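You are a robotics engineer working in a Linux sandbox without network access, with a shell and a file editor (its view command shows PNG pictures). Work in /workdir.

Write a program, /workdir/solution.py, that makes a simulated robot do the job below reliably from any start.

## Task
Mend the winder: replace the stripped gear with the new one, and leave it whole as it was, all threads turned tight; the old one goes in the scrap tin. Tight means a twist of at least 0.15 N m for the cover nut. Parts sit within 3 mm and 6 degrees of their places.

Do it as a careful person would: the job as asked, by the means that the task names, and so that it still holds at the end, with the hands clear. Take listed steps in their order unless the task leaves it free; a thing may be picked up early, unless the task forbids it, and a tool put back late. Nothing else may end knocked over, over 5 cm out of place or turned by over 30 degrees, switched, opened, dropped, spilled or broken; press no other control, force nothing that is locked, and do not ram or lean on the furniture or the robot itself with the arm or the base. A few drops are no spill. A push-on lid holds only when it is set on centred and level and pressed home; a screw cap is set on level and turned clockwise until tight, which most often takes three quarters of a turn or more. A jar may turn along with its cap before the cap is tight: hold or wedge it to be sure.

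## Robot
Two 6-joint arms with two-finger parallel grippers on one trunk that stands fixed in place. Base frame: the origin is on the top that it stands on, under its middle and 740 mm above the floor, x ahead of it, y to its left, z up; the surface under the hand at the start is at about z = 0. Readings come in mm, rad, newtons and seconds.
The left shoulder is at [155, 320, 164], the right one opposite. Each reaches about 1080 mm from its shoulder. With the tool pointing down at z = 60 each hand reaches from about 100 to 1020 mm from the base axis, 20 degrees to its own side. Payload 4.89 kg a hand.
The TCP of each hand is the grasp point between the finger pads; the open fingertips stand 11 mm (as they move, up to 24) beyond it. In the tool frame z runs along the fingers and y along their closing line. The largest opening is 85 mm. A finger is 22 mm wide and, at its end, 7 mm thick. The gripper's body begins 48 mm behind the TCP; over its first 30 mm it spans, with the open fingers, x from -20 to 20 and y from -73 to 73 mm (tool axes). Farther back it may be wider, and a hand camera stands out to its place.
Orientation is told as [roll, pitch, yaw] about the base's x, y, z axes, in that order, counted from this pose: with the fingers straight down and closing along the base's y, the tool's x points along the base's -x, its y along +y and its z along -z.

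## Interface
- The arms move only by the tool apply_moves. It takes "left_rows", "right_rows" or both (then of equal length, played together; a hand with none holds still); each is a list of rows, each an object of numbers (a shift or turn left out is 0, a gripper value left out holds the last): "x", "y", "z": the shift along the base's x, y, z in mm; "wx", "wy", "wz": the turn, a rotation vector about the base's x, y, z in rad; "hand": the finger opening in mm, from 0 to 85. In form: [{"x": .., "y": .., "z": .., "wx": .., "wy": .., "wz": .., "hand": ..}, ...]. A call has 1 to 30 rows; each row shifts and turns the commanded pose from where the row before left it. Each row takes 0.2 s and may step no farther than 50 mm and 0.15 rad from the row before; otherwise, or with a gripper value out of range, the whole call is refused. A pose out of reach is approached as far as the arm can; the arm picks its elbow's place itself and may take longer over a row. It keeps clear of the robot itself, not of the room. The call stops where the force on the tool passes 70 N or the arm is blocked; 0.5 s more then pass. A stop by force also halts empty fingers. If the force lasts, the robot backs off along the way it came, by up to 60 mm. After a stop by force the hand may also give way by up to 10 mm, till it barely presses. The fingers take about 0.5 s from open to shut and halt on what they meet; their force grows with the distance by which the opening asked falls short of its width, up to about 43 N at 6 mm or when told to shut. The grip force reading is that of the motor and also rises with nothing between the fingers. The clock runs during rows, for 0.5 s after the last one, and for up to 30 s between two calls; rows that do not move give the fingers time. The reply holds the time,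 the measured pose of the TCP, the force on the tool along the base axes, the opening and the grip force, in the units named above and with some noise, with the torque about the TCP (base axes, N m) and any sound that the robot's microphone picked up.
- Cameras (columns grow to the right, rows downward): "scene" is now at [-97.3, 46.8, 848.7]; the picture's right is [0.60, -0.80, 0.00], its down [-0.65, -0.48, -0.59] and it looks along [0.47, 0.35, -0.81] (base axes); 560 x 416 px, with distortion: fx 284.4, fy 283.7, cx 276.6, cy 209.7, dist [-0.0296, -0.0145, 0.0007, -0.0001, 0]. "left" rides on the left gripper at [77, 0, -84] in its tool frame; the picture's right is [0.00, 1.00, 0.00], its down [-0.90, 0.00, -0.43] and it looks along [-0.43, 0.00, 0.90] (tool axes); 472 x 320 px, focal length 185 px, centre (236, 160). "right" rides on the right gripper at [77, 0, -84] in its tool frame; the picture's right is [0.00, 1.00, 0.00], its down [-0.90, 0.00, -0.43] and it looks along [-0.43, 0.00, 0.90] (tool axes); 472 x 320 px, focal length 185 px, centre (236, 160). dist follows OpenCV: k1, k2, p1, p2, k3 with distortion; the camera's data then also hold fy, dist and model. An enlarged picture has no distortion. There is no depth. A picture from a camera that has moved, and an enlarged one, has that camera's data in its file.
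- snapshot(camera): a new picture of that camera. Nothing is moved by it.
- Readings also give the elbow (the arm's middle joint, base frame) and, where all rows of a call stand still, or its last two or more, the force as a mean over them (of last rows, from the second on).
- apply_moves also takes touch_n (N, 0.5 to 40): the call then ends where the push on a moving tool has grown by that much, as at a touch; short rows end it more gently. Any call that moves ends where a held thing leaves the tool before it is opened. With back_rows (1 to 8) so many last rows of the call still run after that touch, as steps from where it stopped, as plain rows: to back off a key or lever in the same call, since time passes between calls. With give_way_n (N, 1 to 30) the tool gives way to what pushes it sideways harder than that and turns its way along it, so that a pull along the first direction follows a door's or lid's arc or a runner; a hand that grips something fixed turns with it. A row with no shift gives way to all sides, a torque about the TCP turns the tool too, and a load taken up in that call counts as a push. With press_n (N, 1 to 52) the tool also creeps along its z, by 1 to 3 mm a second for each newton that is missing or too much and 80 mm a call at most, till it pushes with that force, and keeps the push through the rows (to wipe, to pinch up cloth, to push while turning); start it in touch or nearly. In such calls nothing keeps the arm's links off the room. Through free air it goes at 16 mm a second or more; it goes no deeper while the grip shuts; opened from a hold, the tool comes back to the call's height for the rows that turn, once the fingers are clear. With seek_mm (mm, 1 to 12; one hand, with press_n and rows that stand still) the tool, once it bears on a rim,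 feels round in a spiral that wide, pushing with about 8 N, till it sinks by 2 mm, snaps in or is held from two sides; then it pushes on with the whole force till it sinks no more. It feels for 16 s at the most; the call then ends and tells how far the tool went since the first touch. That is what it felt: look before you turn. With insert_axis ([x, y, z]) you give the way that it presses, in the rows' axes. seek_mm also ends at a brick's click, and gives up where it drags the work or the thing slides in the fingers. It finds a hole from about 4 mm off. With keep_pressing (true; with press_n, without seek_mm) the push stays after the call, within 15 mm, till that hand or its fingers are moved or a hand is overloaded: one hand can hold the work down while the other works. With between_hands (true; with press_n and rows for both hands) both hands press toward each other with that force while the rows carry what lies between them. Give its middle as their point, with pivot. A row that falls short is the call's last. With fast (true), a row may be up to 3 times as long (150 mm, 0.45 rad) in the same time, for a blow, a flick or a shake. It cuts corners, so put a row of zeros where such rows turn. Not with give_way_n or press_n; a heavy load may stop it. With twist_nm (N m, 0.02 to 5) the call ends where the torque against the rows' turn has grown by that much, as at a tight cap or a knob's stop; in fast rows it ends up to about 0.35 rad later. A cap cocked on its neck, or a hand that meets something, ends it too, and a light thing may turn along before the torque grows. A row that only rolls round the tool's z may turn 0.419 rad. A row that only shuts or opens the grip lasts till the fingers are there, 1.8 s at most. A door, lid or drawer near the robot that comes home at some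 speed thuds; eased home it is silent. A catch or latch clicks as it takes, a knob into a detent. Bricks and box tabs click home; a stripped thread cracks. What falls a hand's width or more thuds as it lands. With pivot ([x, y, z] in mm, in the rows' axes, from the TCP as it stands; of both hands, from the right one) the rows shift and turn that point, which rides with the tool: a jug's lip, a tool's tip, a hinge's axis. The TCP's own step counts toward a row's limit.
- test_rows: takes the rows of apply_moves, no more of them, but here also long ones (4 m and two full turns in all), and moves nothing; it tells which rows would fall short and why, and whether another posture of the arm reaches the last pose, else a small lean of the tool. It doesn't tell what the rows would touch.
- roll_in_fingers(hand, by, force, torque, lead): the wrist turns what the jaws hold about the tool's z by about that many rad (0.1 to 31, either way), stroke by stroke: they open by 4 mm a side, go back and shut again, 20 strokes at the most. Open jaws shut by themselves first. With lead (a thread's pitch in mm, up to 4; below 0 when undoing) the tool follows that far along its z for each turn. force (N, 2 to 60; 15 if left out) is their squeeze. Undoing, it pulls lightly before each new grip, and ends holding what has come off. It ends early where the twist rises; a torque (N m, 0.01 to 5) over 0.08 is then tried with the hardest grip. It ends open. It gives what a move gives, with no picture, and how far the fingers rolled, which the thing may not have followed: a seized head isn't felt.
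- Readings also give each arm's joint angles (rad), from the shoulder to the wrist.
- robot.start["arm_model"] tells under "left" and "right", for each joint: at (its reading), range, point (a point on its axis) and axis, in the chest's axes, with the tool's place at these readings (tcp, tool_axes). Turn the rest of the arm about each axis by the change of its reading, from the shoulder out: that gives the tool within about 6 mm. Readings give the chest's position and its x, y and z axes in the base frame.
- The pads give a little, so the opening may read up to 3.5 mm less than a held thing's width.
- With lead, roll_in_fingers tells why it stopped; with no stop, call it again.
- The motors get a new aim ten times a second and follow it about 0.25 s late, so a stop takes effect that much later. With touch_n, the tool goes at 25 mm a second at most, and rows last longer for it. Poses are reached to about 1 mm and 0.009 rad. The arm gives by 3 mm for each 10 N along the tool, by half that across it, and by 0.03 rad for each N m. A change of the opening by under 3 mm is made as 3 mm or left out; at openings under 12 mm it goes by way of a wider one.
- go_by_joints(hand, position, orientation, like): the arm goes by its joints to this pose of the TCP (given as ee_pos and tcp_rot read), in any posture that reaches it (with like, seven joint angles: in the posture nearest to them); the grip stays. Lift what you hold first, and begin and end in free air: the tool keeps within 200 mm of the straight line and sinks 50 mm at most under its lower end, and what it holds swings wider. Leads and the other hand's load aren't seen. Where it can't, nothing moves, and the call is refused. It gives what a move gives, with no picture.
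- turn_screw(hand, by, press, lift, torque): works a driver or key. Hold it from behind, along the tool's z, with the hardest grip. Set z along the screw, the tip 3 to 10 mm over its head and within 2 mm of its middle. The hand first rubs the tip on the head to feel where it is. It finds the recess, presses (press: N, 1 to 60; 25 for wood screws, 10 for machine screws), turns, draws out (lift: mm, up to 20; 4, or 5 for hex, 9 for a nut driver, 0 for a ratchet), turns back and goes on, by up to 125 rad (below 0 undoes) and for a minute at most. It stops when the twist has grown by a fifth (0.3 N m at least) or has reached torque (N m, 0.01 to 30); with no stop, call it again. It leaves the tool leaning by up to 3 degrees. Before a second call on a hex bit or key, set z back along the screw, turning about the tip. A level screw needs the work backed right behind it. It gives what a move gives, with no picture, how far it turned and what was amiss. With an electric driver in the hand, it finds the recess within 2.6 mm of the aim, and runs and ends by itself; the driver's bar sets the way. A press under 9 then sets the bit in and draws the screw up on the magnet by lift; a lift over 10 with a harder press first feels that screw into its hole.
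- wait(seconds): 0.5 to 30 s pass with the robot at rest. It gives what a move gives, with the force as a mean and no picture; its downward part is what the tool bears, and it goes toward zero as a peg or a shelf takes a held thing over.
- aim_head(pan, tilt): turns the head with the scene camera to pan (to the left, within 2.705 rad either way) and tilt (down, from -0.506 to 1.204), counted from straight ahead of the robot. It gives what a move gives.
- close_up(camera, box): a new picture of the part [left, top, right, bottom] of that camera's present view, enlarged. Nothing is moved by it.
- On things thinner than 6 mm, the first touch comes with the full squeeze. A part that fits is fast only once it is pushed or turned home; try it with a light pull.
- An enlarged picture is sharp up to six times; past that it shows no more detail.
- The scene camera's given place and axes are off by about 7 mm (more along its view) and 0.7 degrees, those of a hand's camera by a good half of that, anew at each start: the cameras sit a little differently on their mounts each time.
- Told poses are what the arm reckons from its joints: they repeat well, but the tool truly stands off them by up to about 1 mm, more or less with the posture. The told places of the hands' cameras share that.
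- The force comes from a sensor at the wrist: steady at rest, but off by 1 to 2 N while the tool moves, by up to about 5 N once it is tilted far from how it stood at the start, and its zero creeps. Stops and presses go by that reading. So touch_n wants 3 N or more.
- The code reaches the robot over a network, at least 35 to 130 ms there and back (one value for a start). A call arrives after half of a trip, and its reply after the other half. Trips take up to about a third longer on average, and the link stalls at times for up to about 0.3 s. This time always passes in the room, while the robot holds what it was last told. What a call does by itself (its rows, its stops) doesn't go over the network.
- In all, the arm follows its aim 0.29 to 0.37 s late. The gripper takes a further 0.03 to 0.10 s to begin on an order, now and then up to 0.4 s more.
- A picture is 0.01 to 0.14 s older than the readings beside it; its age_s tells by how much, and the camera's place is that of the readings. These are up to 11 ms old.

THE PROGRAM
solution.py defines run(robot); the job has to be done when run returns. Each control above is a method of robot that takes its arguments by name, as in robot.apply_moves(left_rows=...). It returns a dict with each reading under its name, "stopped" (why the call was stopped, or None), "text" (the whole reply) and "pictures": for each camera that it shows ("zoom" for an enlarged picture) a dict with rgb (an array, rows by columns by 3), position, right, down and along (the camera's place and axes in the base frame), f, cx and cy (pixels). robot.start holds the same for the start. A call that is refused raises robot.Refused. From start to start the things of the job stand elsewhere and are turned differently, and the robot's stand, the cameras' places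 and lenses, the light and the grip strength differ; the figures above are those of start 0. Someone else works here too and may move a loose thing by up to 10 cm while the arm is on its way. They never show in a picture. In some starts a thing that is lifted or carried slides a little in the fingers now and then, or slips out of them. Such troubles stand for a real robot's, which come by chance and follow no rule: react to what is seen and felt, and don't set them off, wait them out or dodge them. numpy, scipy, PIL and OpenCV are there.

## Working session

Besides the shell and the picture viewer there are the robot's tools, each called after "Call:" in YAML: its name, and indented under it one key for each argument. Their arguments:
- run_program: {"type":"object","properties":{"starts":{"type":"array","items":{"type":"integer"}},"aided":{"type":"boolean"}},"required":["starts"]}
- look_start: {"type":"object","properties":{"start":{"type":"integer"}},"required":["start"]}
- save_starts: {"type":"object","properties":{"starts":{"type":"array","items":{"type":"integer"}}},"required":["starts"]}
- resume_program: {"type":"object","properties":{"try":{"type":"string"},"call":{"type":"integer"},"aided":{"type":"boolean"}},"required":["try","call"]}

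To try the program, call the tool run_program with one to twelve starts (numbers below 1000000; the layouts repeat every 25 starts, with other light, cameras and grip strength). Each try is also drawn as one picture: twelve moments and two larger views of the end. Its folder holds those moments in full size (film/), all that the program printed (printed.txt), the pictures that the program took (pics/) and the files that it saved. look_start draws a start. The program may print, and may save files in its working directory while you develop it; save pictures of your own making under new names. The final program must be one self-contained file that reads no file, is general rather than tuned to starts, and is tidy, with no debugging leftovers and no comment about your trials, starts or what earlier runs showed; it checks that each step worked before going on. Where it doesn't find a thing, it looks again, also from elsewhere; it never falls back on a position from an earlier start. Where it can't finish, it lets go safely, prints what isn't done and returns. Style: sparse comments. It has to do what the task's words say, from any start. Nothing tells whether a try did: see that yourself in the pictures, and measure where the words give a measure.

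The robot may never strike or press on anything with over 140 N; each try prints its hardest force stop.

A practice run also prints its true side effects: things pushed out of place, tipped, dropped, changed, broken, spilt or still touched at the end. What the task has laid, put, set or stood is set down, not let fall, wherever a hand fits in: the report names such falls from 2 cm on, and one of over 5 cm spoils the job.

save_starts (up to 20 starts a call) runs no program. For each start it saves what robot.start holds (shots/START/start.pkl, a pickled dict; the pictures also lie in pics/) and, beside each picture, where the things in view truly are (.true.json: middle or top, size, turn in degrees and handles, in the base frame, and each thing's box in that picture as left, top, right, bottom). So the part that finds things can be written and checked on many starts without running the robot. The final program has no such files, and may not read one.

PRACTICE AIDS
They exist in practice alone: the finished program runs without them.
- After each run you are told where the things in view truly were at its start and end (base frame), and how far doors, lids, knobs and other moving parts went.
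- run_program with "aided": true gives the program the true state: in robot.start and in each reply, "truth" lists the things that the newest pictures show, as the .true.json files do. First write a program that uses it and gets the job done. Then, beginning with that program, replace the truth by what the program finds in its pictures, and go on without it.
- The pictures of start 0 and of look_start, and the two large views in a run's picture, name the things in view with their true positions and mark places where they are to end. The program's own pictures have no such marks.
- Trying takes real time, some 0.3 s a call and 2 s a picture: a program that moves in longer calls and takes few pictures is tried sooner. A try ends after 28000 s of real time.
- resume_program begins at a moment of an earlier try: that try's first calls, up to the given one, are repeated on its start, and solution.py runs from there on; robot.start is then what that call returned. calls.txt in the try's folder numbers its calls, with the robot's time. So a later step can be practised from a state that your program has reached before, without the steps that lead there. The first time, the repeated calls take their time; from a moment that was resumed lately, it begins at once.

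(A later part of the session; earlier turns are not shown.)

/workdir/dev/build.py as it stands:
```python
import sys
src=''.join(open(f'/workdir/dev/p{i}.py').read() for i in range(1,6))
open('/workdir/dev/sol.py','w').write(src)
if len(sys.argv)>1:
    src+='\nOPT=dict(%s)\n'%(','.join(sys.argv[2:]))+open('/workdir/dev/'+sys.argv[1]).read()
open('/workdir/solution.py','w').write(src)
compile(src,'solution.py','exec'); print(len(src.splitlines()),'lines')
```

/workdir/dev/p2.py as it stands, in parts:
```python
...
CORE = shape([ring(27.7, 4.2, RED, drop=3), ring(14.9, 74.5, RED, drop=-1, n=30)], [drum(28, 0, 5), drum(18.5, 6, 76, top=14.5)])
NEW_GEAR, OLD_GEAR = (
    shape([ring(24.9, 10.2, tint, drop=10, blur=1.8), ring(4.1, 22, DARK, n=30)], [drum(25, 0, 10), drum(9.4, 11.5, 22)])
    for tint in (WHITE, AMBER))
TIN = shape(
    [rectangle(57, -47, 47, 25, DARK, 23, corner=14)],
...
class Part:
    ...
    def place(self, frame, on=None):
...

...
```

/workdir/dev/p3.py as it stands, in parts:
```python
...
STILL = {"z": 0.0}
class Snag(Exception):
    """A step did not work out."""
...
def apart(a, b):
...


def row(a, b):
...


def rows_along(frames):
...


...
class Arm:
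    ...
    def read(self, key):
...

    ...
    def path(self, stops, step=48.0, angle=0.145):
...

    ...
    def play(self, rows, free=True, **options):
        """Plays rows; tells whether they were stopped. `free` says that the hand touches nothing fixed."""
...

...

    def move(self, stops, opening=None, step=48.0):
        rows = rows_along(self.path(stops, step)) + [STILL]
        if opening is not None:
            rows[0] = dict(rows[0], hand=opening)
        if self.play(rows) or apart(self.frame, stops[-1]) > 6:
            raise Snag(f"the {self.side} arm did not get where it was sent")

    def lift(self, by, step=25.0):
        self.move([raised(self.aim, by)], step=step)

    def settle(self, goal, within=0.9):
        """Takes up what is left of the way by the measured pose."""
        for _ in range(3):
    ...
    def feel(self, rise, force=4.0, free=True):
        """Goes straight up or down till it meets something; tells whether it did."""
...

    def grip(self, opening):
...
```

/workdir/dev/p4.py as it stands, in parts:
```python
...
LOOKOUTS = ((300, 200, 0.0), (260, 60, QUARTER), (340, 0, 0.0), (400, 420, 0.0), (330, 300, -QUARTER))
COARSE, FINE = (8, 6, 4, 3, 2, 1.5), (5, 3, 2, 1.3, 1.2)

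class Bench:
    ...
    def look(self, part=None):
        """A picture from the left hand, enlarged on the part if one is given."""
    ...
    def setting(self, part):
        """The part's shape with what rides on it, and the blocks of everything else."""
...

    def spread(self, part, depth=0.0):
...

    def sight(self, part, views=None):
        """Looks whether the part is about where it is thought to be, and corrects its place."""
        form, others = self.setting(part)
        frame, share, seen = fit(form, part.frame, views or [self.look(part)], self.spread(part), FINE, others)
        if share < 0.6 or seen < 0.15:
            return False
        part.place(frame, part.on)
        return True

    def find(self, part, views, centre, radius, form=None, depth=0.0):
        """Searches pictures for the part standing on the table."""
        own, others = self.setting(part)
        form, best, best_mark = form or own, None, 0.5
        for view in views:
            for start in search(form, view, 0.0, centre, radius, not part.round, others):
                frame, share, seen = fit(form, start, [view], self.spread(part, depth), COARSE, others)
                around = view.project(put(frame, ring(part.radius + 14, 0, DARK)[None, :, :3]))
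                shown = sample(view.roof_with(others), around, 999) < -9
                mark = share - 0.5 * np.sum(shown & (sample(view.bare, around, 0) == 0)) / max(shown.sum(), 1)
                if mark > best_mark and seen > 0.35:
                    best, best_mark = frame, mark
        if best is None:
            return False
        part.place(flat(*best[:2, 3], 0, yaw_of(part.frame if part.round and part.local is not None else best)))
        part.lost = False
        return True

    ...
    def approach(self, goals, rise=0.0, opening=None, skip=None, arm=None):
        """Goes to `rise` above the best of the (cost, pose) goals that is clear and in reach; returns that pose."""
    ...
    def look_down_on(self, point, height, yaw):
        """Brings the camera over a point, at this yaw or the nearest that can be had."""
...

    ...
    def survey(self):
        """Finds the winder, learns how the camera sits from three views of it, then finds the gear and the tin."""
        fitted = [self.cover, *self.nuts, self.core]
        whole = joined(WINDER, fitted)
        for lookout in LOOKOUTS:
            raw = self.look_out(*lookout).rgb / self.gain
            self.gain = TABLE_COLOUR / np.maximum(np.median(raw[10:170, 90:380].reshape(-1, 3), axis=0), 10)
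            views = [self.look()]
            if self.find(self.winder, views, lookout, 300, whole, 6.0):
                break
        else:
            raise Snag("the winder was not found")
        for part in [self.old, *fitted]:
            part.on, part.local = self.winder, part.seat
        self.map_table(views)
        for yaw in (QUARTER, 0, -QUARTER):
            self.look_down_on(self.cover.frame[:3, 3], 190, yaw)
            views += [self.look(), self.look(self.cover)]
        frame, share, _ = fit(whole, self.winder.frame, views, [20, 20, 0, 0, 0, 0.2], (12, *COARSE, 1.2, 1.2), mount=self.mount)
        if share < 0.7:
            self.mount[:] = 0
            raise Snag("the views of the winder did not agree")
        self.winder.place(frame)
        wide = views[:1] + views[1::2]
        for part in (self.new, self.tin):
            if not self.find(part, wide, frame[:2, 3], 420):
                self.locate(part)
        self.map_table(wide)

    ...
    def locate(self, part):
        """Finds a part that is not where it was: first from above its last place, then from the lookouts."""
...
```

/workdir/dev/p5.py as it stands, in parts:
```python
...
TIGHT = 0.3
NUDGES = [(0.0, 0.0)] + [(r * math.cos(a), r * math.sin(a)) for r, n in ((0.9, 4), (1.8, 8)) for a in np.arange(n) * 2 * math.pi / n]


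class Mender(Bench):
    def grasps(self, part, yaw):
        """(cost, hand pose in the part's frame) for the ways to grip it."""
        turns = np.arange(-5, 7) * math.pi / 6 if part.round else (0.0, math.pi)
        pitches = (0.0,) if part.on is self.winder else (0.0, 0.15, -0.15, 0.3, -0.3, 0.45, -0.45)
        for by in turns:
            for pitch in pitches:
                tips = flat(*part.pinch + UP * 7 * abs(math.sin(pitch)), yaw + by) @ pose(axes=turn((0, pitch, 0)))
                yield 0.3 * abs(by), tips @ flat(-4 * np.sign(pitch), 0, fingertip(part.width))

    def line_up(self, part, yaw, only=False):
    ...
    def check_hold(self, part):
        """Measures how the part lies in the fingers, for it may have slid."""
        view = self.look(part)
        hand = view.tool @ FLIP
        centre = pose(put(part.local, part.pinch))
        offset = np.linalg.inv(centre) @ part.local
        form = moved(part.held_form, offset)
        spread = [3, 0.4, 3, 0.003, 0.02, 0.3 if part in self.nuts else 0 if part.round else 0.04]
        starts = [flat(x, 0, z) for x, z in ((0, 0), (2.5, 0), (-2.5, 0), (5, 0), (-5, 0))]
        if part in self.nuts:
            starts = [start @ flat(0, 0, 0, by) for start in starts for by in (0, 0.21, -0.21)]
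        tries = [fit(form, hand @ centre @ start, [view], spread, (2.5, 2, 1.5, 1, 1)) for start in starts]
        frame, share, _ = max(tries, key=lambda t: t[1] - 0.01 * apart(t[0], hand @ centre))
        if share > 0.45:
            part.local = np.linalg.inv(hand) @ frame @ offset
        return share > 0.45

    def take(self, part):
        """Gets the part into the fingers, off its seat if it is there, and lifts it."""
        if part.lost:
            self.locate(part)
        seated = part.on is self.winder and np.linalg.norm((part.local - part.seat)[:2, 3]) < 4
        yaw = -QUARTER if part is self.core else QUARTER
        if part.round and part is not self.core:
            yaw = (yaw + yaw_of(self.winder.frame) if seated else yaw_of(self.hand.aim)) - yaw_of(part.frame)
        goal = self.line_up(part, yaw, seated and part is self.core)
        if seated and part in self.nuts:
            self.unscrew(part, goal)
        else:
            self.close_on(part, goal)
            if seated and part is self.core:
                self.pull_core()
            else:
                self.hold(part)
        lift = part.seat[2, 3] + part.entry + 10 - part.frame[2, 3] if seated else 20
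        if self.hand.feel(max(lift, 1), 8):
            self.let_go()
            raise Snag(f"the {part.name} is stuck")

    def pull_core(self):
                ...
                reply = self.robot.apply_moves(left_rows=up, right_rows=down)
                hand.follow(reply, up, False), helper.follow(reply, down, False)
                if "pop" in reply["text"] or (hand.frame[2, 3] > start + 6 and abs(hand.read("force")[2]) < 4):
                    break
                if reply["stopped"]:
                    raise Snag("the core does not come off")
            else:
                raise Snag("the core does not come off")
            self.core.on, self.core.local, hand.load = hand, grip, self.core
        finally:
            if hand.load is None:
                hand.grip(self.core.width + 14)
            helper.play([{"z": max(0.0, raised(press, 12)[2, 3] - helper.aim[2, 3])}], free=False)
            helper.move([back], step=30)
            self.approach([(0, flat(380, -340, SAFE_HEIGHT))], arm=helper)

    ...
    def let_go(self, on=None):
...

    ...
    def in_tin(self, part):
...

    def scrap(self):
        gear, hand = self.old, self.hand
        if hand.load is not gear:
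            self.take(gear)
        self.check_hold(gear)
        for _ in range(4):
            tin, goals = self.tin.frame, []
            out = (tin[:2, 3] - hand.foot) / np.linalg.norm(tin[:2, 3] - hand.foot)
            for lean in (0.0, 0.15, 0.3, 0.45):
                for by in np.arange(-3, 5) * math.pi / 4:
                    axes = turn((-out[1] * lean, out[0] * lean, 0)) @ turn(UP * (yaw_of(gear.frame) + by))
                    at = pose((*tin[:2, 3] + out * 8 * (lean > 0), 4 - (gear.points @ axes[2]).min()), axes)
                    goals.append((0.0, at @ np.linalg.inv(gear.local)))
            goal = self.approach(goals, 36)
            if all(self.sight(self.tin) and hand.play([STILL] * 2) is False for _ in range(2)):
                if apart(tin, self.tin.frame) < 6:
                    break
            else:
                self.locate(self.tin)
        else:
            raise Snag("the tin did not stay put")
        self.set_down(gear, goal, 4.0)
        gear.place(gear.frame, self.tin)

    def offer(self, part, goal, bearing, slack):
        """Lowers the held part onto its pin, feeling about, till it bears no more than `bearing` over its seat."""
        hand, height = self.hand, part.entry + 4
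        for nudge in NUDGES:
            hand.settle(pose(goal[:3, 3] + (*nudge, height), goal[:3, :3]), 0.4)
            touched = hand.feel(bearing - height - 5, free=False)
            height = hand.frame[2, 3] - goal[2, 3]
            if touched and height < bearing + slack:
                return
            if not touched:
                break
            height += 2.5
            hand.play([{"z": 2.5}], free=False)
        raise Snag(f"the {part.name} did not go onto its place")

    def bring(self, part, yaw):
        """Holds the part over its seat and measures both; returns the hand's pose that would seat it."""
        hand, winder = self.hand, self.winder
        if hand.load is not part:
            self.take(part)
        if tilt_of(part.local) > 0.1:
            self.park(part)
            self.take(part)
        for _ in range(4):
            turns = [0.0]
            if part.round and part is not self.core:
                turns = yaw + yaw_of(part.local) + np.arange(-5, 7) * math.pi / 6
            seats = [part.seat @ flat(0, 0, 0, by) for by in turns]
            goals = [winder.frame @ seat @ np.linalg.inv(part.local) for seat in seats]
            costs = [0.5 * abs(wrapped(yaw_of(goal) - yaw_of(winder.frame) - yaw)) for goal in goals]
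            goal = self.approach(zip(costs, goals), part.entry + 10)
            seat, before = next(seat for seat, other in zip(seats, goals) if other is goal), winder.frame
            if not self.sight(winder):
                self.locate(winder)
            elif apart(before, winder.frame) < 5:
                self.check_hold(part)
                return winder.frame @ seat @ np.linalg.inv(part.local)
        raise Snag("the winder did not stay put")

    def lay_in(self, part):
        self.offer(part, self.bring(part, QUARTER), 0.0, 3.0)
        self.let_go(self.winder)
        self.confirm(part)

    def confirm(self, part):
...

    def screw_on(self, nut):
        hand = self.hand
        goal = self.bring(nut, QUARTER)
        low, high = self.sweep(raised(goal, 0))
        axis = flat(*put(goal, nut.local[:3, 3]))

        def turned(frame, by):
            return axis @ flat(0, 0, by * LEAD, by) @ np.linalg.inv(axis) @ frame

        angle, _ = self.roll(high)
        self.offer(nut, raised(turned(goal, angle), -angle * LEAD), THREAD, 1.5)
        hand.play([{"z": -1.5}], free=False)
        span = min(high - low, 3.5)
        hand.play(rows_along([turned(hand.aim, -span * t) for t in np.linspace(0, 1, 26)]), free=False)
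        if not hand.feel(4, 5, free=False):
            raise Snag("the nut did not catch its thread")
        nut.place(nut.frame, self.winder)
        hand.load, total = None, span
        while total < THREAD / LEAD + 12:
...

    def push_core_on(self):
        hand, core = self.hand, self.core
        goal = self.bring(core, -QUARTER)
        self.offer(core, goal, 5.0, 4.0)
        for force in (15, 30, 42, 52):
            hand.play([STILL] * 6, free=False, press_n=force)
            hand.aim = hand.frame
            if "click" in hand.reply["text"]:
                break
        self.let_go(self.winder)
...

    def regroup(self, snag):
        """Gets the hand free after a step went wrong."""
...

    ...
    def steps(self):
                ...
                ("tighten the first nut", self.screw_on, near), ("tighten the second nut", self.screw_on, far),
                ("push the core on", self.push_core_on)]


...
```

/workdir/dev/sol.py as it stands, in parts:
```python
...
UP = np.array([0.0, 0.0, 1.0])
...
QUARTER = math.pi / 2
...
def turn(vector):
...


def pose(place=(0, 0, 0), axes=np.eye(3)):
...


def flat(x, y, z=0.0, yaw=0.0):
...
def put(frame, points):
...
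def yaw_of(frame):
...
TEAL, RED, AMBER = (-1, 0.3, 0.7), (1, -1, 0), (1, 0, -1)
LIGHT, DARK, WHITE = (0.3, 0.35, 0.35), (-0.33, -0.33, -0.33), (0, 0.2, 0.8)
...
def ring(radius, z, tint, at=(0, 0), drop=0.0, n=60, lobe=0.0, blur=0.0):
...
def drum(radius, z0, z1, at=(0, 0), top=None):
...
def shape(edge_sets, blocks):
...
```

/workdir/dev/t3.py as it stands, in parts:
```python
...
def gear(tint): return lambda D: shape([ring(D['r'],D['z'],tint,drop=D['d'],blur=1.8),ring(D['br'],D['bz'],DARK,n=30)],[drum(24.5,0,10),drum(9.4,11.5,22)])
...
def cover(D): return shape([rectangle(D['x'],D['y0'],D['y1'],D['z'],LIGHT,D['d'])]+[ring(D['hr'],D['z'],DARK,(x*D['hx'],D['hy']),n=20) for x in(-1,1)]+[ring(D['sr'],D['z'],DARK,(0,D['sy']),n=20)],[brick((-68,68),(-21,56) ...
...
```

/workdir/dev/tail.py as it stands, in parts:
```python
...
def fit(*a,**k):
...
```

```bash
cd /workdir/dev && python3 - <<'E'
def sub(s,a,b):
    assert s.count(a)==1,(s.count(a),a); return s.replace(a,b)
def between(s,a,b,new):
    i=s.index(a); j=s.index(b,i); return s[:i]+new+s[j:]
s=open('p2.py').read()
s=between(s,"NEW_GEAR, OLD_GEAR = (","TIN = shape(",'''NEW_GEAR, OLD_GEAR = (
    shape([ring(25, 10.2, tint, blur=1.8), ring(4.1, 22, DARK, n=30)], [drum(25, 0, 10), drum(9.4, 11.5, 22)])
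    for tint in (WHITE, AMBER))
''')
open('p2.py','w').write(s)

s=open('p3.py').read()
s=between(s,"    def move(self","    def lift(",'''    def move(self, stops, opening=None, step=48.0):
        rows = rows_along(self.path(stops, step)) + [STILL]
        if opening is not None:
            rows[0] = dict(rows[0], hand=opening)
        if self.play(rows) or apart(self.frame, stops[-1]) > 6:
            raise Snag(f"the {self.side} arm did not get where it was sent")

    def relax(self):
        """Takes the push off whatever the hand bears on."""
        self.play([row(self.aim, self.frame), STILL], free=False)

''')
open('p3.py','w').write(s)

s=open('p4.py').read()
s=sub(s,"COARSE, FINE = (8, 6, 4, 3, 2, 1.5), (5, 3, 2, 1.3, 1.2)","COARSE, FINE, CLOSE = (8, 6, 4, 3, 2, 1.5), (5, 3, 2, 1.3, 1.2), (1.8, 1.5, 1.2, 1.2)")
s=between(s,"    def sight(self","    def find(",'''    def seated(self, part):
        return part.on is self.winder and np.linalg.norm((part.local - part.seat)[:2, 3]) < 3

    def sight(self, part, views=None):
        """Looks whether the part is about where it is thought to be, and corrects its place."""
        if self.seated(part) and not self.sight(self.winder):
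            return False
        form, others = self.setting(part)
        reaches = CLOSE if self.seated(part) and part not in self.nuts else FINE
        frame, share, seen = fit(form, part.frame, views or [self.look(part)], self.spread(part), reaches, others)
        if share < 0.55 or seen < 0.12:
            return False
        part.place(frame, part.on)
        return True

''')
s=sub(s,'''                    views = [self.look()]
                    if (self.sight(self.winder, views) or self.find(self.winder, views, last, 200)) and self.sight(part):
                        return
''','''                    if self.sight(part) or (self.find(self.winder, [self.look()], last, 200) and self.sight(part)):
                        return
''')
open('p4.py','w').write(s)

s=open('p5.py').read()
s=between(s,"NUDGES = ","\n\nclass Mender","")
s=sub(s,"yield 0.3 * abs(by), tips","yield (3.0 if part is self.core else 0.3) * abs(by), tips")
s=between(s,"        spread = [3, 0.4, 3,","    def take(",'''        spin = 0.3 if part in self.nuts else 0 if part.round else 0.04
        for sink, shifts, bound, least in ((0.1, (0,), 1.0, 0.55), (2.0, (0, 2.5, -2.5, 5, -5), 12.0, 0.45)):
            starts = [hand @ centre @ flat(x, 0, 0, by) for x in shifts for by in ((0, 0.21, -0.21) if part in self.nuts else (0,))]
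            tries = [fit(form, start, [view], [3, 0.4, sink, 0.003, 0.02, spin], (2.5, 2, 1.5, 1, 1)) for start in starts]
            frame, share, _ = max(tries, key=lambda t: t[1] - 0.01 * apart(t[0], hand @ centre))
            if share > least and apart(frame, hand @ centre) < bound:
                part.local = np.linalg.inv(hand) @ frame @ offset
                return True
        return False

''')
s=sub(s,"seated = part.on is self.winder and np.linalg.norm((part.local - part.seat)[:2, 3]) < 4","seated = self.seated(part)")
s=sub(s,'''            self.core.on, self.core.local, hand.load = hand, grip, self.core
        finally:
            if hand.load is None:
                hand.grip(self.core.width + 14)
''','''            self.core.on, self.core.local, hand.load = hand, grip, self.core
        finally:
            if hand.load is None:
                hand.relax()
                hand.grip(self.core.width + 14)
''')
s=between(s,"    def offer(","    def bring(",'''    def offer(self, part, goal, bearing, slack):
        """Lowers the held part onto its pin till it bears at `bearing` over its seat; each miss rules a spot out."""
        hand, height = self.hand, part.entry + 4
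        steps = np.arange(-4, 4.1, 0.25)
        across = np.stack(np.meshgrid(steps, steps, 0.0), -1)[:, :, 0]
        spots, chance = put(goal, across), (1 + (across[..., 0] / 1.6) ** 2 + (across[..., 1] / 1.1) ** 2) ** -3
        for tries in range(14):
            spot = spots.reshape(-1, 3)[np.argmax(cv2.GaussianBlur(chance, (0, 0), 2))]
            hand.move([pose(spot + UP * height, goal[:3, :3])])
            touched = hand.feel(bearing - height - 6, free=False)
            height = hand.frame[2, 3] - goal[2, 3]
            if not touched:
                break
            if height < bearing + slack + 0.25 * tries:
                return
            chance *= 1 - 0.9 * np.exp(-np.sum((spots - hand.frame[:3, 3])[..., :2] ** 2, -1) / 0.6)
            hand.play([{"z": 2.0}], free=False)
            height += 3
        raise Snag(f"the {part.name} did not go onto its place")

''')
s=between(s,"            turns = [0.0]\n","            goal = self.approach(zip",'''            turns = np.arange(-5, 7) * math.pi / 6 if part.round else [0.0]
            seats = [part.seat @ flat(0, 0, 0, by if part is self.core or not part.round else by + yaw + yaw_of(part.local)) for by in turns]
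            goals = [winder.frame @ seat @ np.linalg.inv(part.local) for seat in seats]
            costs = np.abs(turns) * (6.0 if part is self.core else 0.5)
''')
s=sub(s,"def bring(self, part, yaw):","def bring(self, part):")
s=s.replace("by + yaw + yaw_of(part.local)","by + QUARTER + yaw_of(part.local)").replace("self.bring(part, QUARTER)","self.bring(part)").replace("self.bring(nut, QUARTER)","self.bring(nut)")
s=sub(s,"THREAD, 1.5)","THREAD, 1.2)")
s=between(s,"    def push_core_on(","    def regroup(",'''    def press_home(self, force):
        """Pushes down by steps, giving way sideways, till something snaps in."""
        hand = self.hand
        for _ in range(9):
            fx, fy, fz = hand.read("force")
            if fz > force or "snap" in hand.reply["text"]:
                break
            hand.play([{"x": 0.1 * fx, "y": 0.1 * fy, "z": -2.5}, STILL], free=False)
        snapped = "snap" in hand.reply["text"]
        hand.relax()
        return snapped

    def push_core_on(self):
        hand, core = self.hand, self.core
        self.offer(core, self.bring(core), 1.0, 5.0)
        snapped = self.press_home(34)
        self.let_go(self.winder)
        self.confirm(core)
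        if not snapped:
            hand.move([pose(core.frame[:3, 3] + UP * (core.height + 34), turn(UP * yaw_of(hand.aim)))], 16)
            snapped = hand.feel(-16) and self.press_home(55)
            hand.lift(20)
        if not snapped:
            raise Snag("the core did not snap in")

    def inspect(self):
        self.look_down_on(self.cover.frame[:3, 3], 190, QUARTER)
        for part in (self.cover, *self.nuts, self.core):
            self.confirm(part)

''')
s=sub(s,'''("push the core on", self.push_core_on)]''','''("push the core on", self.push_core_on), ("check the winder", self.inspect)]''')
s=sub(s,'''        gear.place(gear.frame, self.tin)
''','''        gear.place(gear.frame, self.tin)
        if not self.sight(gear):
            self.locate(gear)
        if not self.in_tin(gear):
            raise Snag("the stripped gear is not in the tin")
''')
open('p5.py','w').write(s)
E
python3 build.py tail.py; python3 t11.py | sed -n '/gear true/,$p'; sed -n '/def bring/,/def lay_in/p' p5.py
```

```text
1273 lines
gear true 23
[[ 0.78  1.   87.87  1.    3.21]
 [ 0.8   0.89 64.93  1.    2.29]
 [ 0.8   0.91 92.01  1.    0.56]
 [ 0.81  0.93 65.04  1.    3.6 ]
 [ 0.81  1.   80.19  1.    3.32]
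 [ 0.82  0.92 70.11  1.    1.23]
 [ 0.83  1.   93.12  1.    0.61]
 [ 0.83  0.93 66.6   1.    0.28]]
[ 0.78  0.86 47.75  1.    0.26]
false
[[  0.57   0.84  83.23   0.12 504.23]
 [  0.53   0.87  71.41   0.08 504.37]
 [  0.51   0.88  52.2    0.33 435.17]
 [  0.47   0.89   4.77   0.35 175.46]
 [  0.47   0.88   7.88   0.02 310.45]
 [  0.46   0.88  63.38   0.03 478.37]
 [  0.45   0.86  69.9    0.38  91.95]
 [  0.44   0.69  44.5    0.45 421.95]
 [  0.43   0.74  39.61   0.5  418.29]
 [  0.42   0.89  37.09   0.52 418.54]]
    def bring(self, part):
        """Holds the part over its seat and measures both; returns the hand's pose that would seat it."""
        hand, winder = self.hand, self.winder
        if hand.load is not part:
            self.take(part)
        if tilt_of(part.local) > 0.1:
            self.park(part)
            self.take(part)
        for _ in range(4):
            turns = np.arange(-5, 7) * math.pi / 6 if part.round else [0.0]
            seats = [part.seat @ flat(0, 0, 0, by if part is self.core or not part.round else by + QUARTER + yaw_of(part.local)) for by in turns]
            goals = [winder.frame @ seat @ np.linalg.inv(part.local) for seat in seats]
            costs = np.abs(turns) * (6.0 if part is self.core else 0.5)
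            goal = self.approach(zip(costs, goals), part.entry + 10)
            seat, before = next(seat for seat, other in zip(seats, goals) if other is goal), winder.frame
            if not self.sight(winder):
                self.locate(winder)
            elif apart(before, winder.frame) < 5:
                self.check_hold(part)
                return winder.frame @ seat @ np.linalg.inv(part.local)
        raise Snag("the winder did not stay put")

    def lay_in(self, part):
```

Call:
run_program:
  starts: [33,32,35,27,44,39,38,26,46,49,47,25]
  aided: true

```text
start 33: the program ran to its end; ended at 664 s after 494 calls; force stops 0; side effects: none; picture: runs/016_start33/film.png
truly, at the start (base frame, mm): crank wheel middle [310.0, 170.0, 46.0], turned -90.0 degrees; gear middle [277.0, 18.0, 11.0], turned -109.0 degrees; gear cover middle [310.0, 267.0, 55.0], turned -90.0 degrees; cover nut middle [256.0, 250.0, 58.0], turned -90.0 degrees; cover nut middle [364.0, 250.0, 58.0], turned -90.0 degrees; winding core middle [310.0, 290.0, 91.0], turned -90.0 degrees; stripped gear middle [310.0, 250.0, 31.0], turned -90.0 degrees; scrap tin top [274.0, 520.0, 4.0], turned -80.0 degrees; practice yarn middle [690.0, 600.0, 44.0], turned -76.0 degrees; spares box middle [690.0, 790.0, 60.0], turned -86.0 degrees; leaflet middle [575.0, 261.0, 133.0], turned -70.0 degrees; ball winder middle [310.0, 235.0, 55.0], turned -90.0 degrees; scrap tin middle [274.0, 520.0, 12.0], turned -80.0 degrees
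truly, at the end (base frame, mm): crank wheel middle [310.0, 170.0, 46.0], turned -90.0 degrees; gear middle [309.0, 250.0, 31.0], turned -124.0 degrees; gear cover middle [309.0, 267.0, 54.0], turned -90.0 degrees; cover nut middle [255.0, 250.0, 58.0], turned 31.0 degrees; cover nut middle [363.0, 250.0, 58.0], turned 14.0 degrees; winding core middle [310.0, 290.0, 91.0], turned -97.0 degrees; stripped gear middle [282.0, 523.0, 15.0], turned 0.0 degrees; scrap tin top [274.0, 520.0, 4.0], turned -80.0 degrees; ball winder middle [309.0, 235.0, 55.0], turned -90.0 degrees; leaflet middle [575.0, 261.0, 133.0], turned -70.0 degrees; scrap tin middle [274.0, 520.0, 12.0], turned -80.0 degrees; spares box middle [690.0, -320.0, 60.0], turned -93.0 degrees
Setback: the new gear left the fingers.
Setback: the core did not go onto its place.
Setback: the core did not go onto its place.
Setback: the core did not go onto its place.
The winder is mended.
t 663.9 real 3005 tests 40 views 87

start 32: the program ran to its end; ended at 640 s after 477 calls; force stops 0; side effects: none; picture: runs/016_start32/film.png
truly, at the start (base frame, mm): crank wheel middle [260.0, 170.0, 46.0], turned -90.0 degrees; gear middle [402.0, 89.0, 11.0], turned -173.0 degrees; gear cover middle [260.0, 267.0, 55.0], turned -90.0 degrees; cover nut middle [206.0, 250.0, 58.0], turned -90.0 degrees; cover nut middle [314.0, 250.0, 58.0], turned -90.0 degrees; winding core middle [260.0, 290.0, 91.0], turned -90.0 degrees; leaflet middle [590.0, 236.0, 133.0], turned -85.0 degrees; practice yarn middle [640.0, 600.0, 44.0], turned -76.0 degrees; spares box middle [640.0, 790.0, 60.0], turned -86.0 degrees; scrap tin middle [304.0, 471.0, 12.0], turned -108.0 degrees; spares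 box middle [640.0, -320.0, 60.0], turned -93.0 degrees
truly, at the end (base frame, mm): crank wheel middle [260.0, 172.0, 46.0], turned -90.0 degrees; gear middle [260.0, 251.0, 31.0], turned 141.0 degrees; gear cover middle [261.0, 269.0, 54.0], turned -91.0 degrees; cover nut middle [206.0, 252.0, 58.0], turned -80.0 degrees; cover nut middle [314.0, 251.0, 58.0], turned 27.0 degrees; winding core middle [260.0, 292.0, 91.0], turned -90.0 degrees; stripped gear middle [305.0, 471.0, 15.0], turned -45.0 degrees; scrap tin top [304.0, 471.0, 4.0], turned -108.0 degrees; ball winder middle [260.0, 237.0, 55.0], turned -90.0 degrees; scrap tin middle [304.0, 471.0, 12.0], turned -108.0 degrees; leaflet middle [590.0, 236.0, 133.0], turned -85.0 degrees; spares box middle [640.0, -320.0, 60.0], turned -93.0 degrees
Setback: the new gear did not go onto its place.
The winder is mended.
t 640.2 real 2809 tests 63 views 80

start 35: the program ran to its end; ended at 614 s after 432 calls; force stops 0; side effects: none; picture: runs/016_start35/film.png
truly, at the start (base frame, mm): crank wheel middle [260.0, 170.0, 46.0], turned -90.0 degrees; gear middle [411.0, 150.0, 11.0], turned -135.0 degrees; gear cover middle [260.0, 267.0, 55.0], turned -90.0 degrees; cover nut middle [206.0, 250.0, 58.0], turned -90.0 degrees; cover nut middle [314.0, 250.0, 58.0], turned -90.0 degrees; winding core middle [260.0, 290.0, 91.0], turned -90.0 degrees; stripped gear middle [260.0, 250.0, 31.0], turned -90.0 degrees; scrap tin top [340.0, 473.0, 4.0], turned -50.0 degrees; practice yarn middle [640.0, 600.0, 44.0], turned -76.0 degrees; scrap tin middle [340.0, 473.0, 12.0], turned -50.0 degrees; leaflet middle [589.0, 292.0, 133.0], turned -92.0 degrees; spares box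 middle [640.0, 790.0, 60.0], turned -86.0 degrees; ball winder middle [260.0, 235.0, 55.0], turned -90.0 degrees
truly, at the end (base frame, mm): crank wheel middle [260.0, 170.0, 46.0], turned -90.0 degrees; gear middle [259.0, 251.0, 31.0], turned -174.0 degrees; gear cover middle [260.0, 269.0, 54.0], turned -90.0 degrees; cover nut middle [205.0, 251.0, 58.0], turned -69.0 degrees; cover nut middle [313.0, 251.0, 58.0], turned 30.0 degrees; winding core middle [260.0, 290.0, 91.0], turned -92.0 degrees; stripped gear middle [341.0, 472.0, 15.0], turned -45.0 degrees; scrap tin top [340.0, 473.0, 4.0], turned -50.0 degrees; ball winder middle [259.0, 236.0, 55.0], turned -90.0 degrees; scrap tin middle [340.0, 473.0, 12.0], turned -50.0 degrees; leaflet middle [589.0, 292.0, 133.0], turned -92.0 degrees; spares box middle [640.0, -320.0, 60.0], turned -93.0 degrees
The winder is mended.
t 613.9 real 2658 tests 64 views 80

start 27: the program ran to its end; ended at 589 s after 407 calls; force stops 0; side effects: none; picture: runs/016_start27/film.png
truly, at the start (base frame, mm): crank wheel middle [260.0, 170.0, 46.0], turned -90.0 degrees; spindle pinion middle [260.0, 290.0, 43.0], turned -90.0 degrees; gear middle [387.0, 176.0, 11.0], turned -85.0 degrees; gear cover middle [260.0, 267.0, 55.0], turned -90.0 degrees; cover nut middle [206.0, 250.0, 58.0], turned -90.0 degrees; cover nut middle [314.0, 250.0, 58.0], turned -90.0 degrees; winding core middle [260.0, 290.0, 91.0], turned -90.0 degrees; stripped gear middle [260.0, 250.0, 31.0], turned -90.0 degrees; scrap tin top [355.0, 493.0, 4.0], turned -121.0 degrees; scrap tin middle [355.0, 493.0, 12.0], turned -121.0 degrees; practice yarn middle [640.0, 600.0, 44.0], turned -76.0 degrees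; leaflet middle [553.0, 263.0, 133.0], turned -88.0 degrees; ball winder middle [260.0, 235.0, 55.0], turned -90.0 degrees
truly, at the end (base frame, mm): crank wheel middle [259.0, 170.0, 46.0], turned -90.0 degrees; gear middle [259.0, 250.0, 31.0], turned -129.0 degrees; gear cover middle [259.0, 268.0, 55.0], turned -90.0 degrees; cover nut middle [205.0, 250.0, 58.0], turned -56.0 degrees; cover nut middle [313.0, 250.0, 58.0], turned 16.0 degrees; winding core middle [259.0, 290.0, 91.0], turned -90.0 degrees; stripped gear middle [352.0, 491.0, 15.0], turned -45.0 degrees; scrap tin top [355.0, 493.0, 4.0], turned -121.0 degrees; ball winder middle [259.0, 235.0, 55.0], turned -90.0 degrees; leaflet middle [553.0, 263.0, 133.0], turned -88.0 degrees; scrap tin middle [355.0, 493.0, 12.0], turned -121.0 degrees; spares box middle [640.0, -320.0, 60.0], turned -93.0 degrees
The winder is mended.
t 589.1 real 2506 tests 62 views 78

start 44: the program ran to its end; ended at 597 s after 421 calls; force stops 0; side effects: none; picture: runs/016_start44/film.png
truly, at the start (base frame, mm): crank wheel middle [310.0, 120.0, 46.0], turned -90.0 degrees; gear middle [116.0, -29.0, 11.0], turned -169.0 degrees; gear cover middle [310.0, 217.0, 55.0], turned -90.0 degrees; cover nut middle [256.0, 200.0, 58.0], turned -90.0 degrees; cover nut middle [364.0, 200.0, 58.0], turned -90.0 degrees; winding core middle [310.0, 240.0, 91.0], turned -90.0 degrees; stripped gear middle [310.0, 200.0, 31.0], turned -90.0 degrees; scrap tin top [242.0, 415.0, 4.0], turned -93.0 degrees; practice yarn middle [690.0, 550.0, 44.0], turned -76.0 degrees; spares box middle [690.0, 740.0, 60.0], turned -86.0 degrees; ball winder middle [310.0, 185.0, 55.0], turned -90.0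 degrees; leaflet middle [575.0, 253.0, 133.0], turned -100.0 degrees
truly, at the end (base frame, mm): crank wheel middle [310.0, 120.0, 46.0], turned -90.0 degrees; gear middle [310.0, 200.0, 31.0], turned -166.0 degrees; gear cover middle [311.0, 217.0, 54.0], turned -90.0 degrees; cover nut middle [257.0, 200.0, 58.0], turned -17.0 degrees; cover nut middle [365.0, 200.0, 58.0], turned 90.0 degrees; winding core middle [311.0, 240.0, 91.0], turned -90.0 degrees; stripped gear middle [254.0, 414.0, 15.0], turned -1.0 degrees; scrap tin top [242.0, 415.0, 4.0], turned -93.0 degrees; ball winder middle [310.0, 185.0, 55.0], turned -90.0 degrees; leaflet middle [575.0, 253.0, 133.0], turned -100.0 degrees; scrap tin middle [242.0, 415.0, 12.0], turned -93.0 degrees; spares box middle [690.0, -370.0, 60.0], turned -93.0 degrees
Setback: the cover did not come to stand.
Setback: the cover did not go onto its place.
The winder is mended.
t 597.2 real 2572 tests 36 views 83

start 39: the program ran to its end; ended at 512 s after 352 calls; force stops 0; side effects: none; picture: runs/016_start39/film.png
truly, at the start (base frame, mm): crank wheel middle [310.0, 120.0, 46.0], turned -90.0 degrees; gear middle [142.0, 258.0, 11.0], turned 67.0 degrees; gear cover middle [310.0, 218.0, 55.0], turned -90.0 degrees; cover nut middle [256.0, 200.0, 58.0], turned -90.0 degrees; cover nut middle [364.0, 200.0, 58.0], turned -90.0 degrees; winding core middle [310.0, 240.0, 91.0], turned -90.0 degrees; stripped gear middle [310.0, 200.0, 31.0], turned -90.0 degrees; scrap tin top [451.0, 415.0, 4.0], turned -111.0 degrees; scrap tin middle [451.0, 415.0, 12.0], turned -111.0 degrees; leaflet middle [623.0, 73.0, 133.0], turned -93.0 degrees; ball winder middle [310.0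, 185.0, 55.0], turned -90.0 degrees; practice yarn middle [690.0, 550.0, 44.0], turned -76.0 degrees
truly, at the end (base frame, mm): crank wheel middle [309.0, 120.0, 46.0], turned -90.0 degrees; gear middle [309.0, 200.0, 31.0], turned 21.0 degrees; gear cover middle [310.0, 218.0, 54.0], turned -90.0 degrees; cover nut middle [255.0, 200.0, 58.0], turned 70.0 degrees; cover nut middle [363.0, 200.0, 58.0], turned 45.0 degrees; winding core middle [310.0, 240.0, 91.0], turned -90.0 degrees; stripped gear middle [449.0, 416.0, 15.0], turned -45.0 degrees; scrap tin top [451.0, 415.0, 4.0], turned -111.0 degrees; ball winder middle [309.0, 186.0, 55.0], turned -90.0 degrees; scrap tin middle [451.0, 415.0, 12.0], turned -111.0 degrees; leaflet middle [623.0, 73.0, 133.0], turned -93.0 degrees; spares box middle [690.0, -370.0, 60.0], turned -93.0 degrees
The winder is mended.
t 512.0 real 2270 tests 38 views 84

start 38: the program ran to its end; ended at 658 s after 493 calls; force stops 0; side effects: none; picture: runs/016_start38/film.png
truly, at the start (base frame, mm): crank wheel middle [310.0, 120.0, 46.0], turned -90.0 degrees; spindle pinion middle [310.0, 240.0, 43.0], turned -90.0 degrees; gear middle [241.0, -91.0, 11.0], turned 15.0 degrees; gear cover middle [310.0, 217.0, 55.0], turned -90.0 degrees; cover nut middle [256.0, 200.0, 58.0], turned -90.0 degrees; cover nut middle [364.0, 200.0, 58.0], turned -90.0 degrees; winding core middle [310.0, 240.0, 91.0], turned -90.0 degrees; stripped gear middle [310.0, 200.0, 31.0], turned -90.0 degrees; scrap tin top [250.0, 402.0, 4.0], turned -98.0 degrees; leaflet middle [580.0, 189.0, 133.0], turned -75.0 degrees; ball winder middle [310.0, 185.0, 55.0], turned -90.0 degrees; practice yarn middle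 [690.0, 550.0, 44.0], turned -76.0 degrees; spares box middle [690.0, 740.0, 60.0], turned -86.0 degrees
truly, at the end (base frame, mm): crank wheel middle [309.0, 123.0, 46.0], turned -90.0 degrees; gear middle [308.0, 203.0, 31.0], turned 18.0 degrees; gear cover middle [308.0, 221.0, 54.0], turned -90.0 degrees; cover nut middle [254.0, 203.0, 58.0], turned 16.0 degrees; cover nut middle [362.0, 203.0, 58.0], turned 72.0 degrees; winding core middle [308.0, 243.0, 91.0], turned -90.0 degrees; stripped gear middle [262.0, 402.0, 15.0], turned -2.0 degrees; scrap tin top [250.0, 402.0, 4.0], turned -98.0 degrees; ball winder middle [308.0, 188.0, 55.0], turned -90.0 degrees; scrap tin middle [250.0, 402.0, 12.0], turned -98.0 degrees; leaflet middle [580.0, 189.0, 133.0], turned -75.0 degrees; spares box middle [690.0, -370.0, 60.0], turned -93.0 degrees
Setback: the new gear did not go onto its place.
Setback: the new gear did not go onto its place.
Setback: the new gear did not go onto its place.
The winder is mended.
t 658.0 real 2818 tests 37 views 84

start 26: the program ran to its end; ended at 515 s after 331 calls; force stops 0; side effects: none; picture: runs/016_start26/film.png
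truly, at the start (base frame, mm): crank wheel middle [310.0, 120.0, 46.0], turned -90.0 degrees; gear middle [452.0, 129.0, 11.0], turned -147.0 degrees; gear cover middle [310.0, 217.0, 55.0], turned -90.0 degrees; cover nut middle [256.0, 200.0, 58.0], turned -90.0 degrees; cover nut middle [364.0, 200.0, 58.0], turned -90.0 degrees; winding core middle [310.0, 240.0, 91.0], turned -90.0 degrees; stripped gear middle [310.0, 200.0, 31.0], turned -90.0 degrees; scrap tin top [316.0, 507.0, 4.0], turned -118.0 degrees; practice yarn middle [690.0, 550.0, 44.0], turned -76.0 degrees; spares box middle [690.0, 740.0, 60.0], turned -86.0 degrees; leaflet middle [639.0, 132.0, 133.0], turned -88.0 degrees; ball winder middle [310.0, 185.0, 55.0], turned -90.0 degrees; scrap tin middle [316.0, 507.0, 12.0], turned -118.0 degrees
truly, at the end (base frame, mm): crank wheel middle [309.0, 120.0, 46.0], turned -90.0 degrees; gear middle [309.0, 200.0, 31.0], turned 167.0 degrees; gear cover middle [310.0, 218.0, 54.0], turned -90.0 degrees; cover nut middle [255.0, 200.0, 58.0], turned 24.0 degrees; cover nut middle [363.0, 200.0, 58.0], turned 68.0 degrees; winding core middle [309.0, 240.0, 91.0], turned -90.0 degrees; stripped gear middle [314.0, 507.0, 15.0], turned -45.0 degrees; scrap tin top [316.0, 507.0, 4.0], turned -118.0 degrees; ball winder middle [309.0, 186.0, 55.0], turned -90.0 degrees; scrap tin middle [316.0, 507.0, 12.0], turned -118.0 degrees; leaflet middle [639.0, 132.0, 133.0], turned -88.0 degrees; spares box middle [690.0, -370.0, 60.0], turned -93.0 degrees
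The winder is mended.
t 514.5 real 2192 tests 34 views 78

start 46: the program ran to its end; ended at 416 s after 280 calls; force stops 0; side effects: none; picture: runs/016_start46/film.png
truly, at the start (base frame, mm): crank wheel middle [310.0, 70.0, 46.0], turned -90.0 degrees; spindle pinion middle [310.0, 190.0, 43.0], turned -90.0 degrees; gear middle [105.0, 27.0, 11.0], turned 99.0 degrees; gear cover middle [310.0, 167.0, 55.0], turned -90.0 degrees; cover nut middle [256.0, 150.0, 58.0], turned -90.0 degrees; cover nut middle [364.0, 150.0, 58.0], turned -90.0 degrees; winding core middle [310.0, 190.0, 91.0], turned -90.0 degrees; stripped gear middle [310.0, 150.0, 31.0], turned -90.0 degrees; scrap tin top [292.0, 409.0, 4.0], turned -113.0 degrees; scrap tin middle [292.0, 409.0, 12.0], turned -113.0 degrees; ball winder middle [310.0, 135.0, 55.0], turned -90.0 degrees; leaflet middle [576.0, 190.0, 133.0], turned -76.0 degrees; practice yarn middle [690.0, 500.0, 44.0], turned -76.0 degrees; spares box middle [690.0, 690.0, 60.0], turned -86.0 degrees
truly, at the end (base frame, mm): crank wheel middle [310.0, 70.0, 46.0], turned -90.0 degrees; spindle pinion middle [310.0, 191.0, 43.0], turned -90.0 degrees; gear middle [310.0, 151.0, 31.0], turned 88.0 degrees; gear cover middle [312.0, -132.0, 12.0], turned -90.0 degrees; cover nut middle [171.0, -30.0, 10.0], turned 63.0 degrees; cover nut middle [431.0, 111.0, 10.0], turned 106.0 degrees; winding core middle [130.0, 131.0, 39.0], turned -90.0 degrees; stripped gear middle [304.0, 408.0, 15.0], turned -1.0 degrees; scrap tin top [292.0, 409.0, 4.0], turned -113.0 degrees; scrap tin middle [292.0, 409.0, 12.0], turned -113.0 degrees; leaflet middle [576.0, 190.0, 133.0], turned -76.0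 degrees; ball winder middle [310.0, 136.0, 55.0], turned -90.0 degrees; spares box middle [690.0, -420.0, 60.0], turned -93.0 degrees
Setback: the new gear left the fingers.
Setback: the new gear was not found.
Setback: the new gear was not found.
Setback: the new gear was not found.
Setback: the new gear was not found.
Setback: the new gear was not found.
Stopped, because the new gear was not found. Not done: fit the new gear; put the cover on; tighten the first nut; tighten the second nut; push the core on; check the winder.
t 416.3 real 1517 tests 36 views 84

start 49: the program ran to its end; ended at 520 s after 358 calls; force stops 0; side effects: none; picture: runs/016_start49/film.png
truly, at the start (base frame, mm): crank wheel middle [310.0, 120.0, 46.0], turned -90.0 degrees; spindle pinion middle [310.0, 240.0, 43.0], turned -90.0 degrees; gear middle [82.0, 195.0, 11.0], turned -124.0 degrees; gear cover middle [310.0, 217.0, 55.0], turned -90.0 degrees; cover nut middle [256.0, 200.0, 58.0], turned -90.0 degrees; cover nut middle [364.0, 200.0, 58.0], turned -90.0 degrees; winding core middle [310.0, 240.0, 91.0], turned -90.0 degrees; stripped gear middle [310.0, 200.0, 31.0], turned -90.0 degrees; scrap tin top [326.0, 523.0, 4.0], turned -89.0 degrees; scrap tin middle [326.0, 523.0, 12.0], turned -89.0 degrees; ball winder middle [310.0, 185.0, 55.0], turned -90.0 degrees; leaflet middle [635.0, 214.0, 133.0], turned -89.0 degrees; practice yarn middle [690.0, 550.0, 44.0], turned -76.0 degrees
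truly, at the end (base frame, mm): crank wheel middle [309.0, 119.0, 46.0], turned -90.0 degrees; gear middle [309.0, 199.0, 31.0], turned -139.0 degrees; gear cover middle [309.0, 216.0, 54.0], turned -90.0 degrees; cover nut middle [255.0, 199.0, 58.0], turned -6.0 degrees; cover nut middle [363.0, 199.0, 58.0], turned 128.0 degrees; winding core middle [309.0, 239.0, 91.0], turned -89.0 degrees; stripped gear middle [324.0, 520.0, 15.0], turned -45.0 degrees; scrap tin top [326.0, 523.0, 4.0], turned -89.0 degrees; ball winder middle [309.0, 184.0, 55.0], turned -90.0 degrees; leaflet middle [635.0, 214.0, 133.0], turned -89.0 degrees; scrap tin middle [326.0, 523.0, 12.0], turned -89.0 degrees; spares box middle [690.0, -370.0, 60.0], turned -93.0 degrees
The winder is mended.
t 519.9 real 2261 tests 38 views 82

start 47: the program ran to its end; ended at 392 s after 239 calls; force stops 0; side effects: none; picture: runs/016_start47/film.png
truly, at the start (base frame, mm): crank wheel middle [310.0, 120.0, 46.0], turned -90.0 degrees; spindle pinion middle [310.0, 240.0, 43.0], turned -90.0 degrees; gear middle [457.0, 154.0, 11.0], turned -12.0 degrees; gear cover middle [310.0, 217.0, 55.0], turned -90.0 degrees; cover nut middle [256.0, 200.0, 58.0], turned -90.0 degrees; cover nut middle [364.0, 200.0, 58.0], turned -90.0 degrees; winding core middle [310.0, 240.0, 91.0], turned -90.0 degrees; stripped gear middle [310.0, 200.0, 31.0], turned -90.0 degrees; scrap tin top [275.0, 458.0, 4.0], turned -86.0 degrees; scrap tin middle [275.0, 458.0, 12.0], turned -86.0 degrees; leaflet middle [627.0, 81.0, 133.0], turned -93.0 degrees; ball winder middle [310.0, 185.0, 55.0], turned -90.0 degrees; practice yarn middle [690.0, 550.0, 44.0], turned -76.0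 degrees
truly, at the end (base frame, mm): crank wheel middle [310.0, 120.0, 46.0], turned -89.0 degrees; spindle pinion middle [310.0, 240.0, 43.0], turned -90.0 degrees; gear middle [457.0, 154.0, 11.0], turned -12.0 degrees; gear cover middle [310.0, 171.0, 56.0], turned -91.0 degrees; cover nut middle [170.0, 139.0, 10.0], turned 63.0 degrees; cover nut middle [450.0, 259.0, 10.0], turned 107.0 degrees; winding core middle [470.0, 379.0, 39.0], turned -90.0 degrees; stripped gear middle [310.0, 200.0, 31.0], turned -90.0 degrees; scrap tin top [275.0, 458.0, 4.0], turned -86.0 degrees; ball winder middle [310.0, 185.0, 55.0], turned -90.0 degrees; scrap tin middle [275.0, 458.0, 12.0], turned -86.0 degrees; spares box middle [690.0, -370.0, 60.0], turned -93.0 degrees; leaflet middle [627.0, 81.0, 133.0], turned -93.0 degrees
Setback: the cover left the fingers.
Setback: the cover was not found.
Setback: the cover was not found.
Setback: the cover was not found.
Setback: the cover was not found.
Setback: the cover was not found.
Stopped, because the cover was not found. Not done: take the cover off; put the old gear in the tin; fit the new gear; put the cover on; tighten the first nut; tighten the second nut; push the core on; check the winder.
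t 392.0 real 1470 tests 32 views 71

start 25: the program ran to its end; ended at 503 s after 338 calls; force stops 0; side effects: none; picture: runs/016_start25/film.png
truly, at the start (base frame, mm): crank wheel middle [310.0, 170.0, 46.0], turned -90.0 degrees; spindle pinion middle [310.0, 290.0, 43.0], turned -90.0 degrees; gear middle [363.0, 36.0, 11.0], turned 36.0 degrees; gear cover middle [310.0, 267.0, 55.0], turned -90.0 degrees; cover nut middle [256.0, 250.0, 58.0], turned -90.0 degrees; cover nut middle [364.0, 250.0, 58.0], turned -90.0 degrees; winding core middle [310.0, 290.0, 91.0], turned -90.0 degrees; stripped gear middle [310.0, 250.0, 31.0], turned -90.0 degrees; scrap tin top [346.0, 542.0, 4.0], turned -62.0 degrees; scrap tin middle [346.0, 542.0, 12.0], turned -62.0 degrees; practice yarn middle [690.0, 600.0, 44.0], turned -76.0 degrees; ball winder middle [310.0, 235.0, 55.0], turned -90.0 degrees; leaflet middle [632.0, 275.0, 133.0], turned -92.0 degrees; spares box middle [690.0, 790.0, 60.0], turned -86.0 degrees
truly, at the end (base frame, mm): crank wheel middle [310.0, 170.0, 46.0], turned -90.0 degrees; gear middle [310.0, 250.0, 31.0], turned 20.0 degrees; gear cover middle [310.0, 268.0, 55.0], turned -90.0 degrees; cover nut middle [256.0, 250.0, 58.0], turned 75.0 degrees; cover nut middle [364.0, 250.0, 58.0], turned 68.0 degrees; winding core middle [310.0, 290.0, 91.0], turned -90.0 degrees; stripped gear middle [346.0, 542.0, 15.0], turned -45.0 degrees; scrap tin top [346.0, 542.0, 4.0], turned -62.0 degrees; ball winder middle [310.0, 236.0, 55.0], turned -90.0 degrees; leaflet middle [632.0, 275.0, 133.0], turned -92.0 degrees; scrap tin middle [346.0, 542.0, 12.0], turned -62.0 degrees; spares box middle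 [690.0, -320.0, 60.0], turned -93.0 degrees
The winder is mended.
t 502.6 real 2183 tests 34 views 78
```

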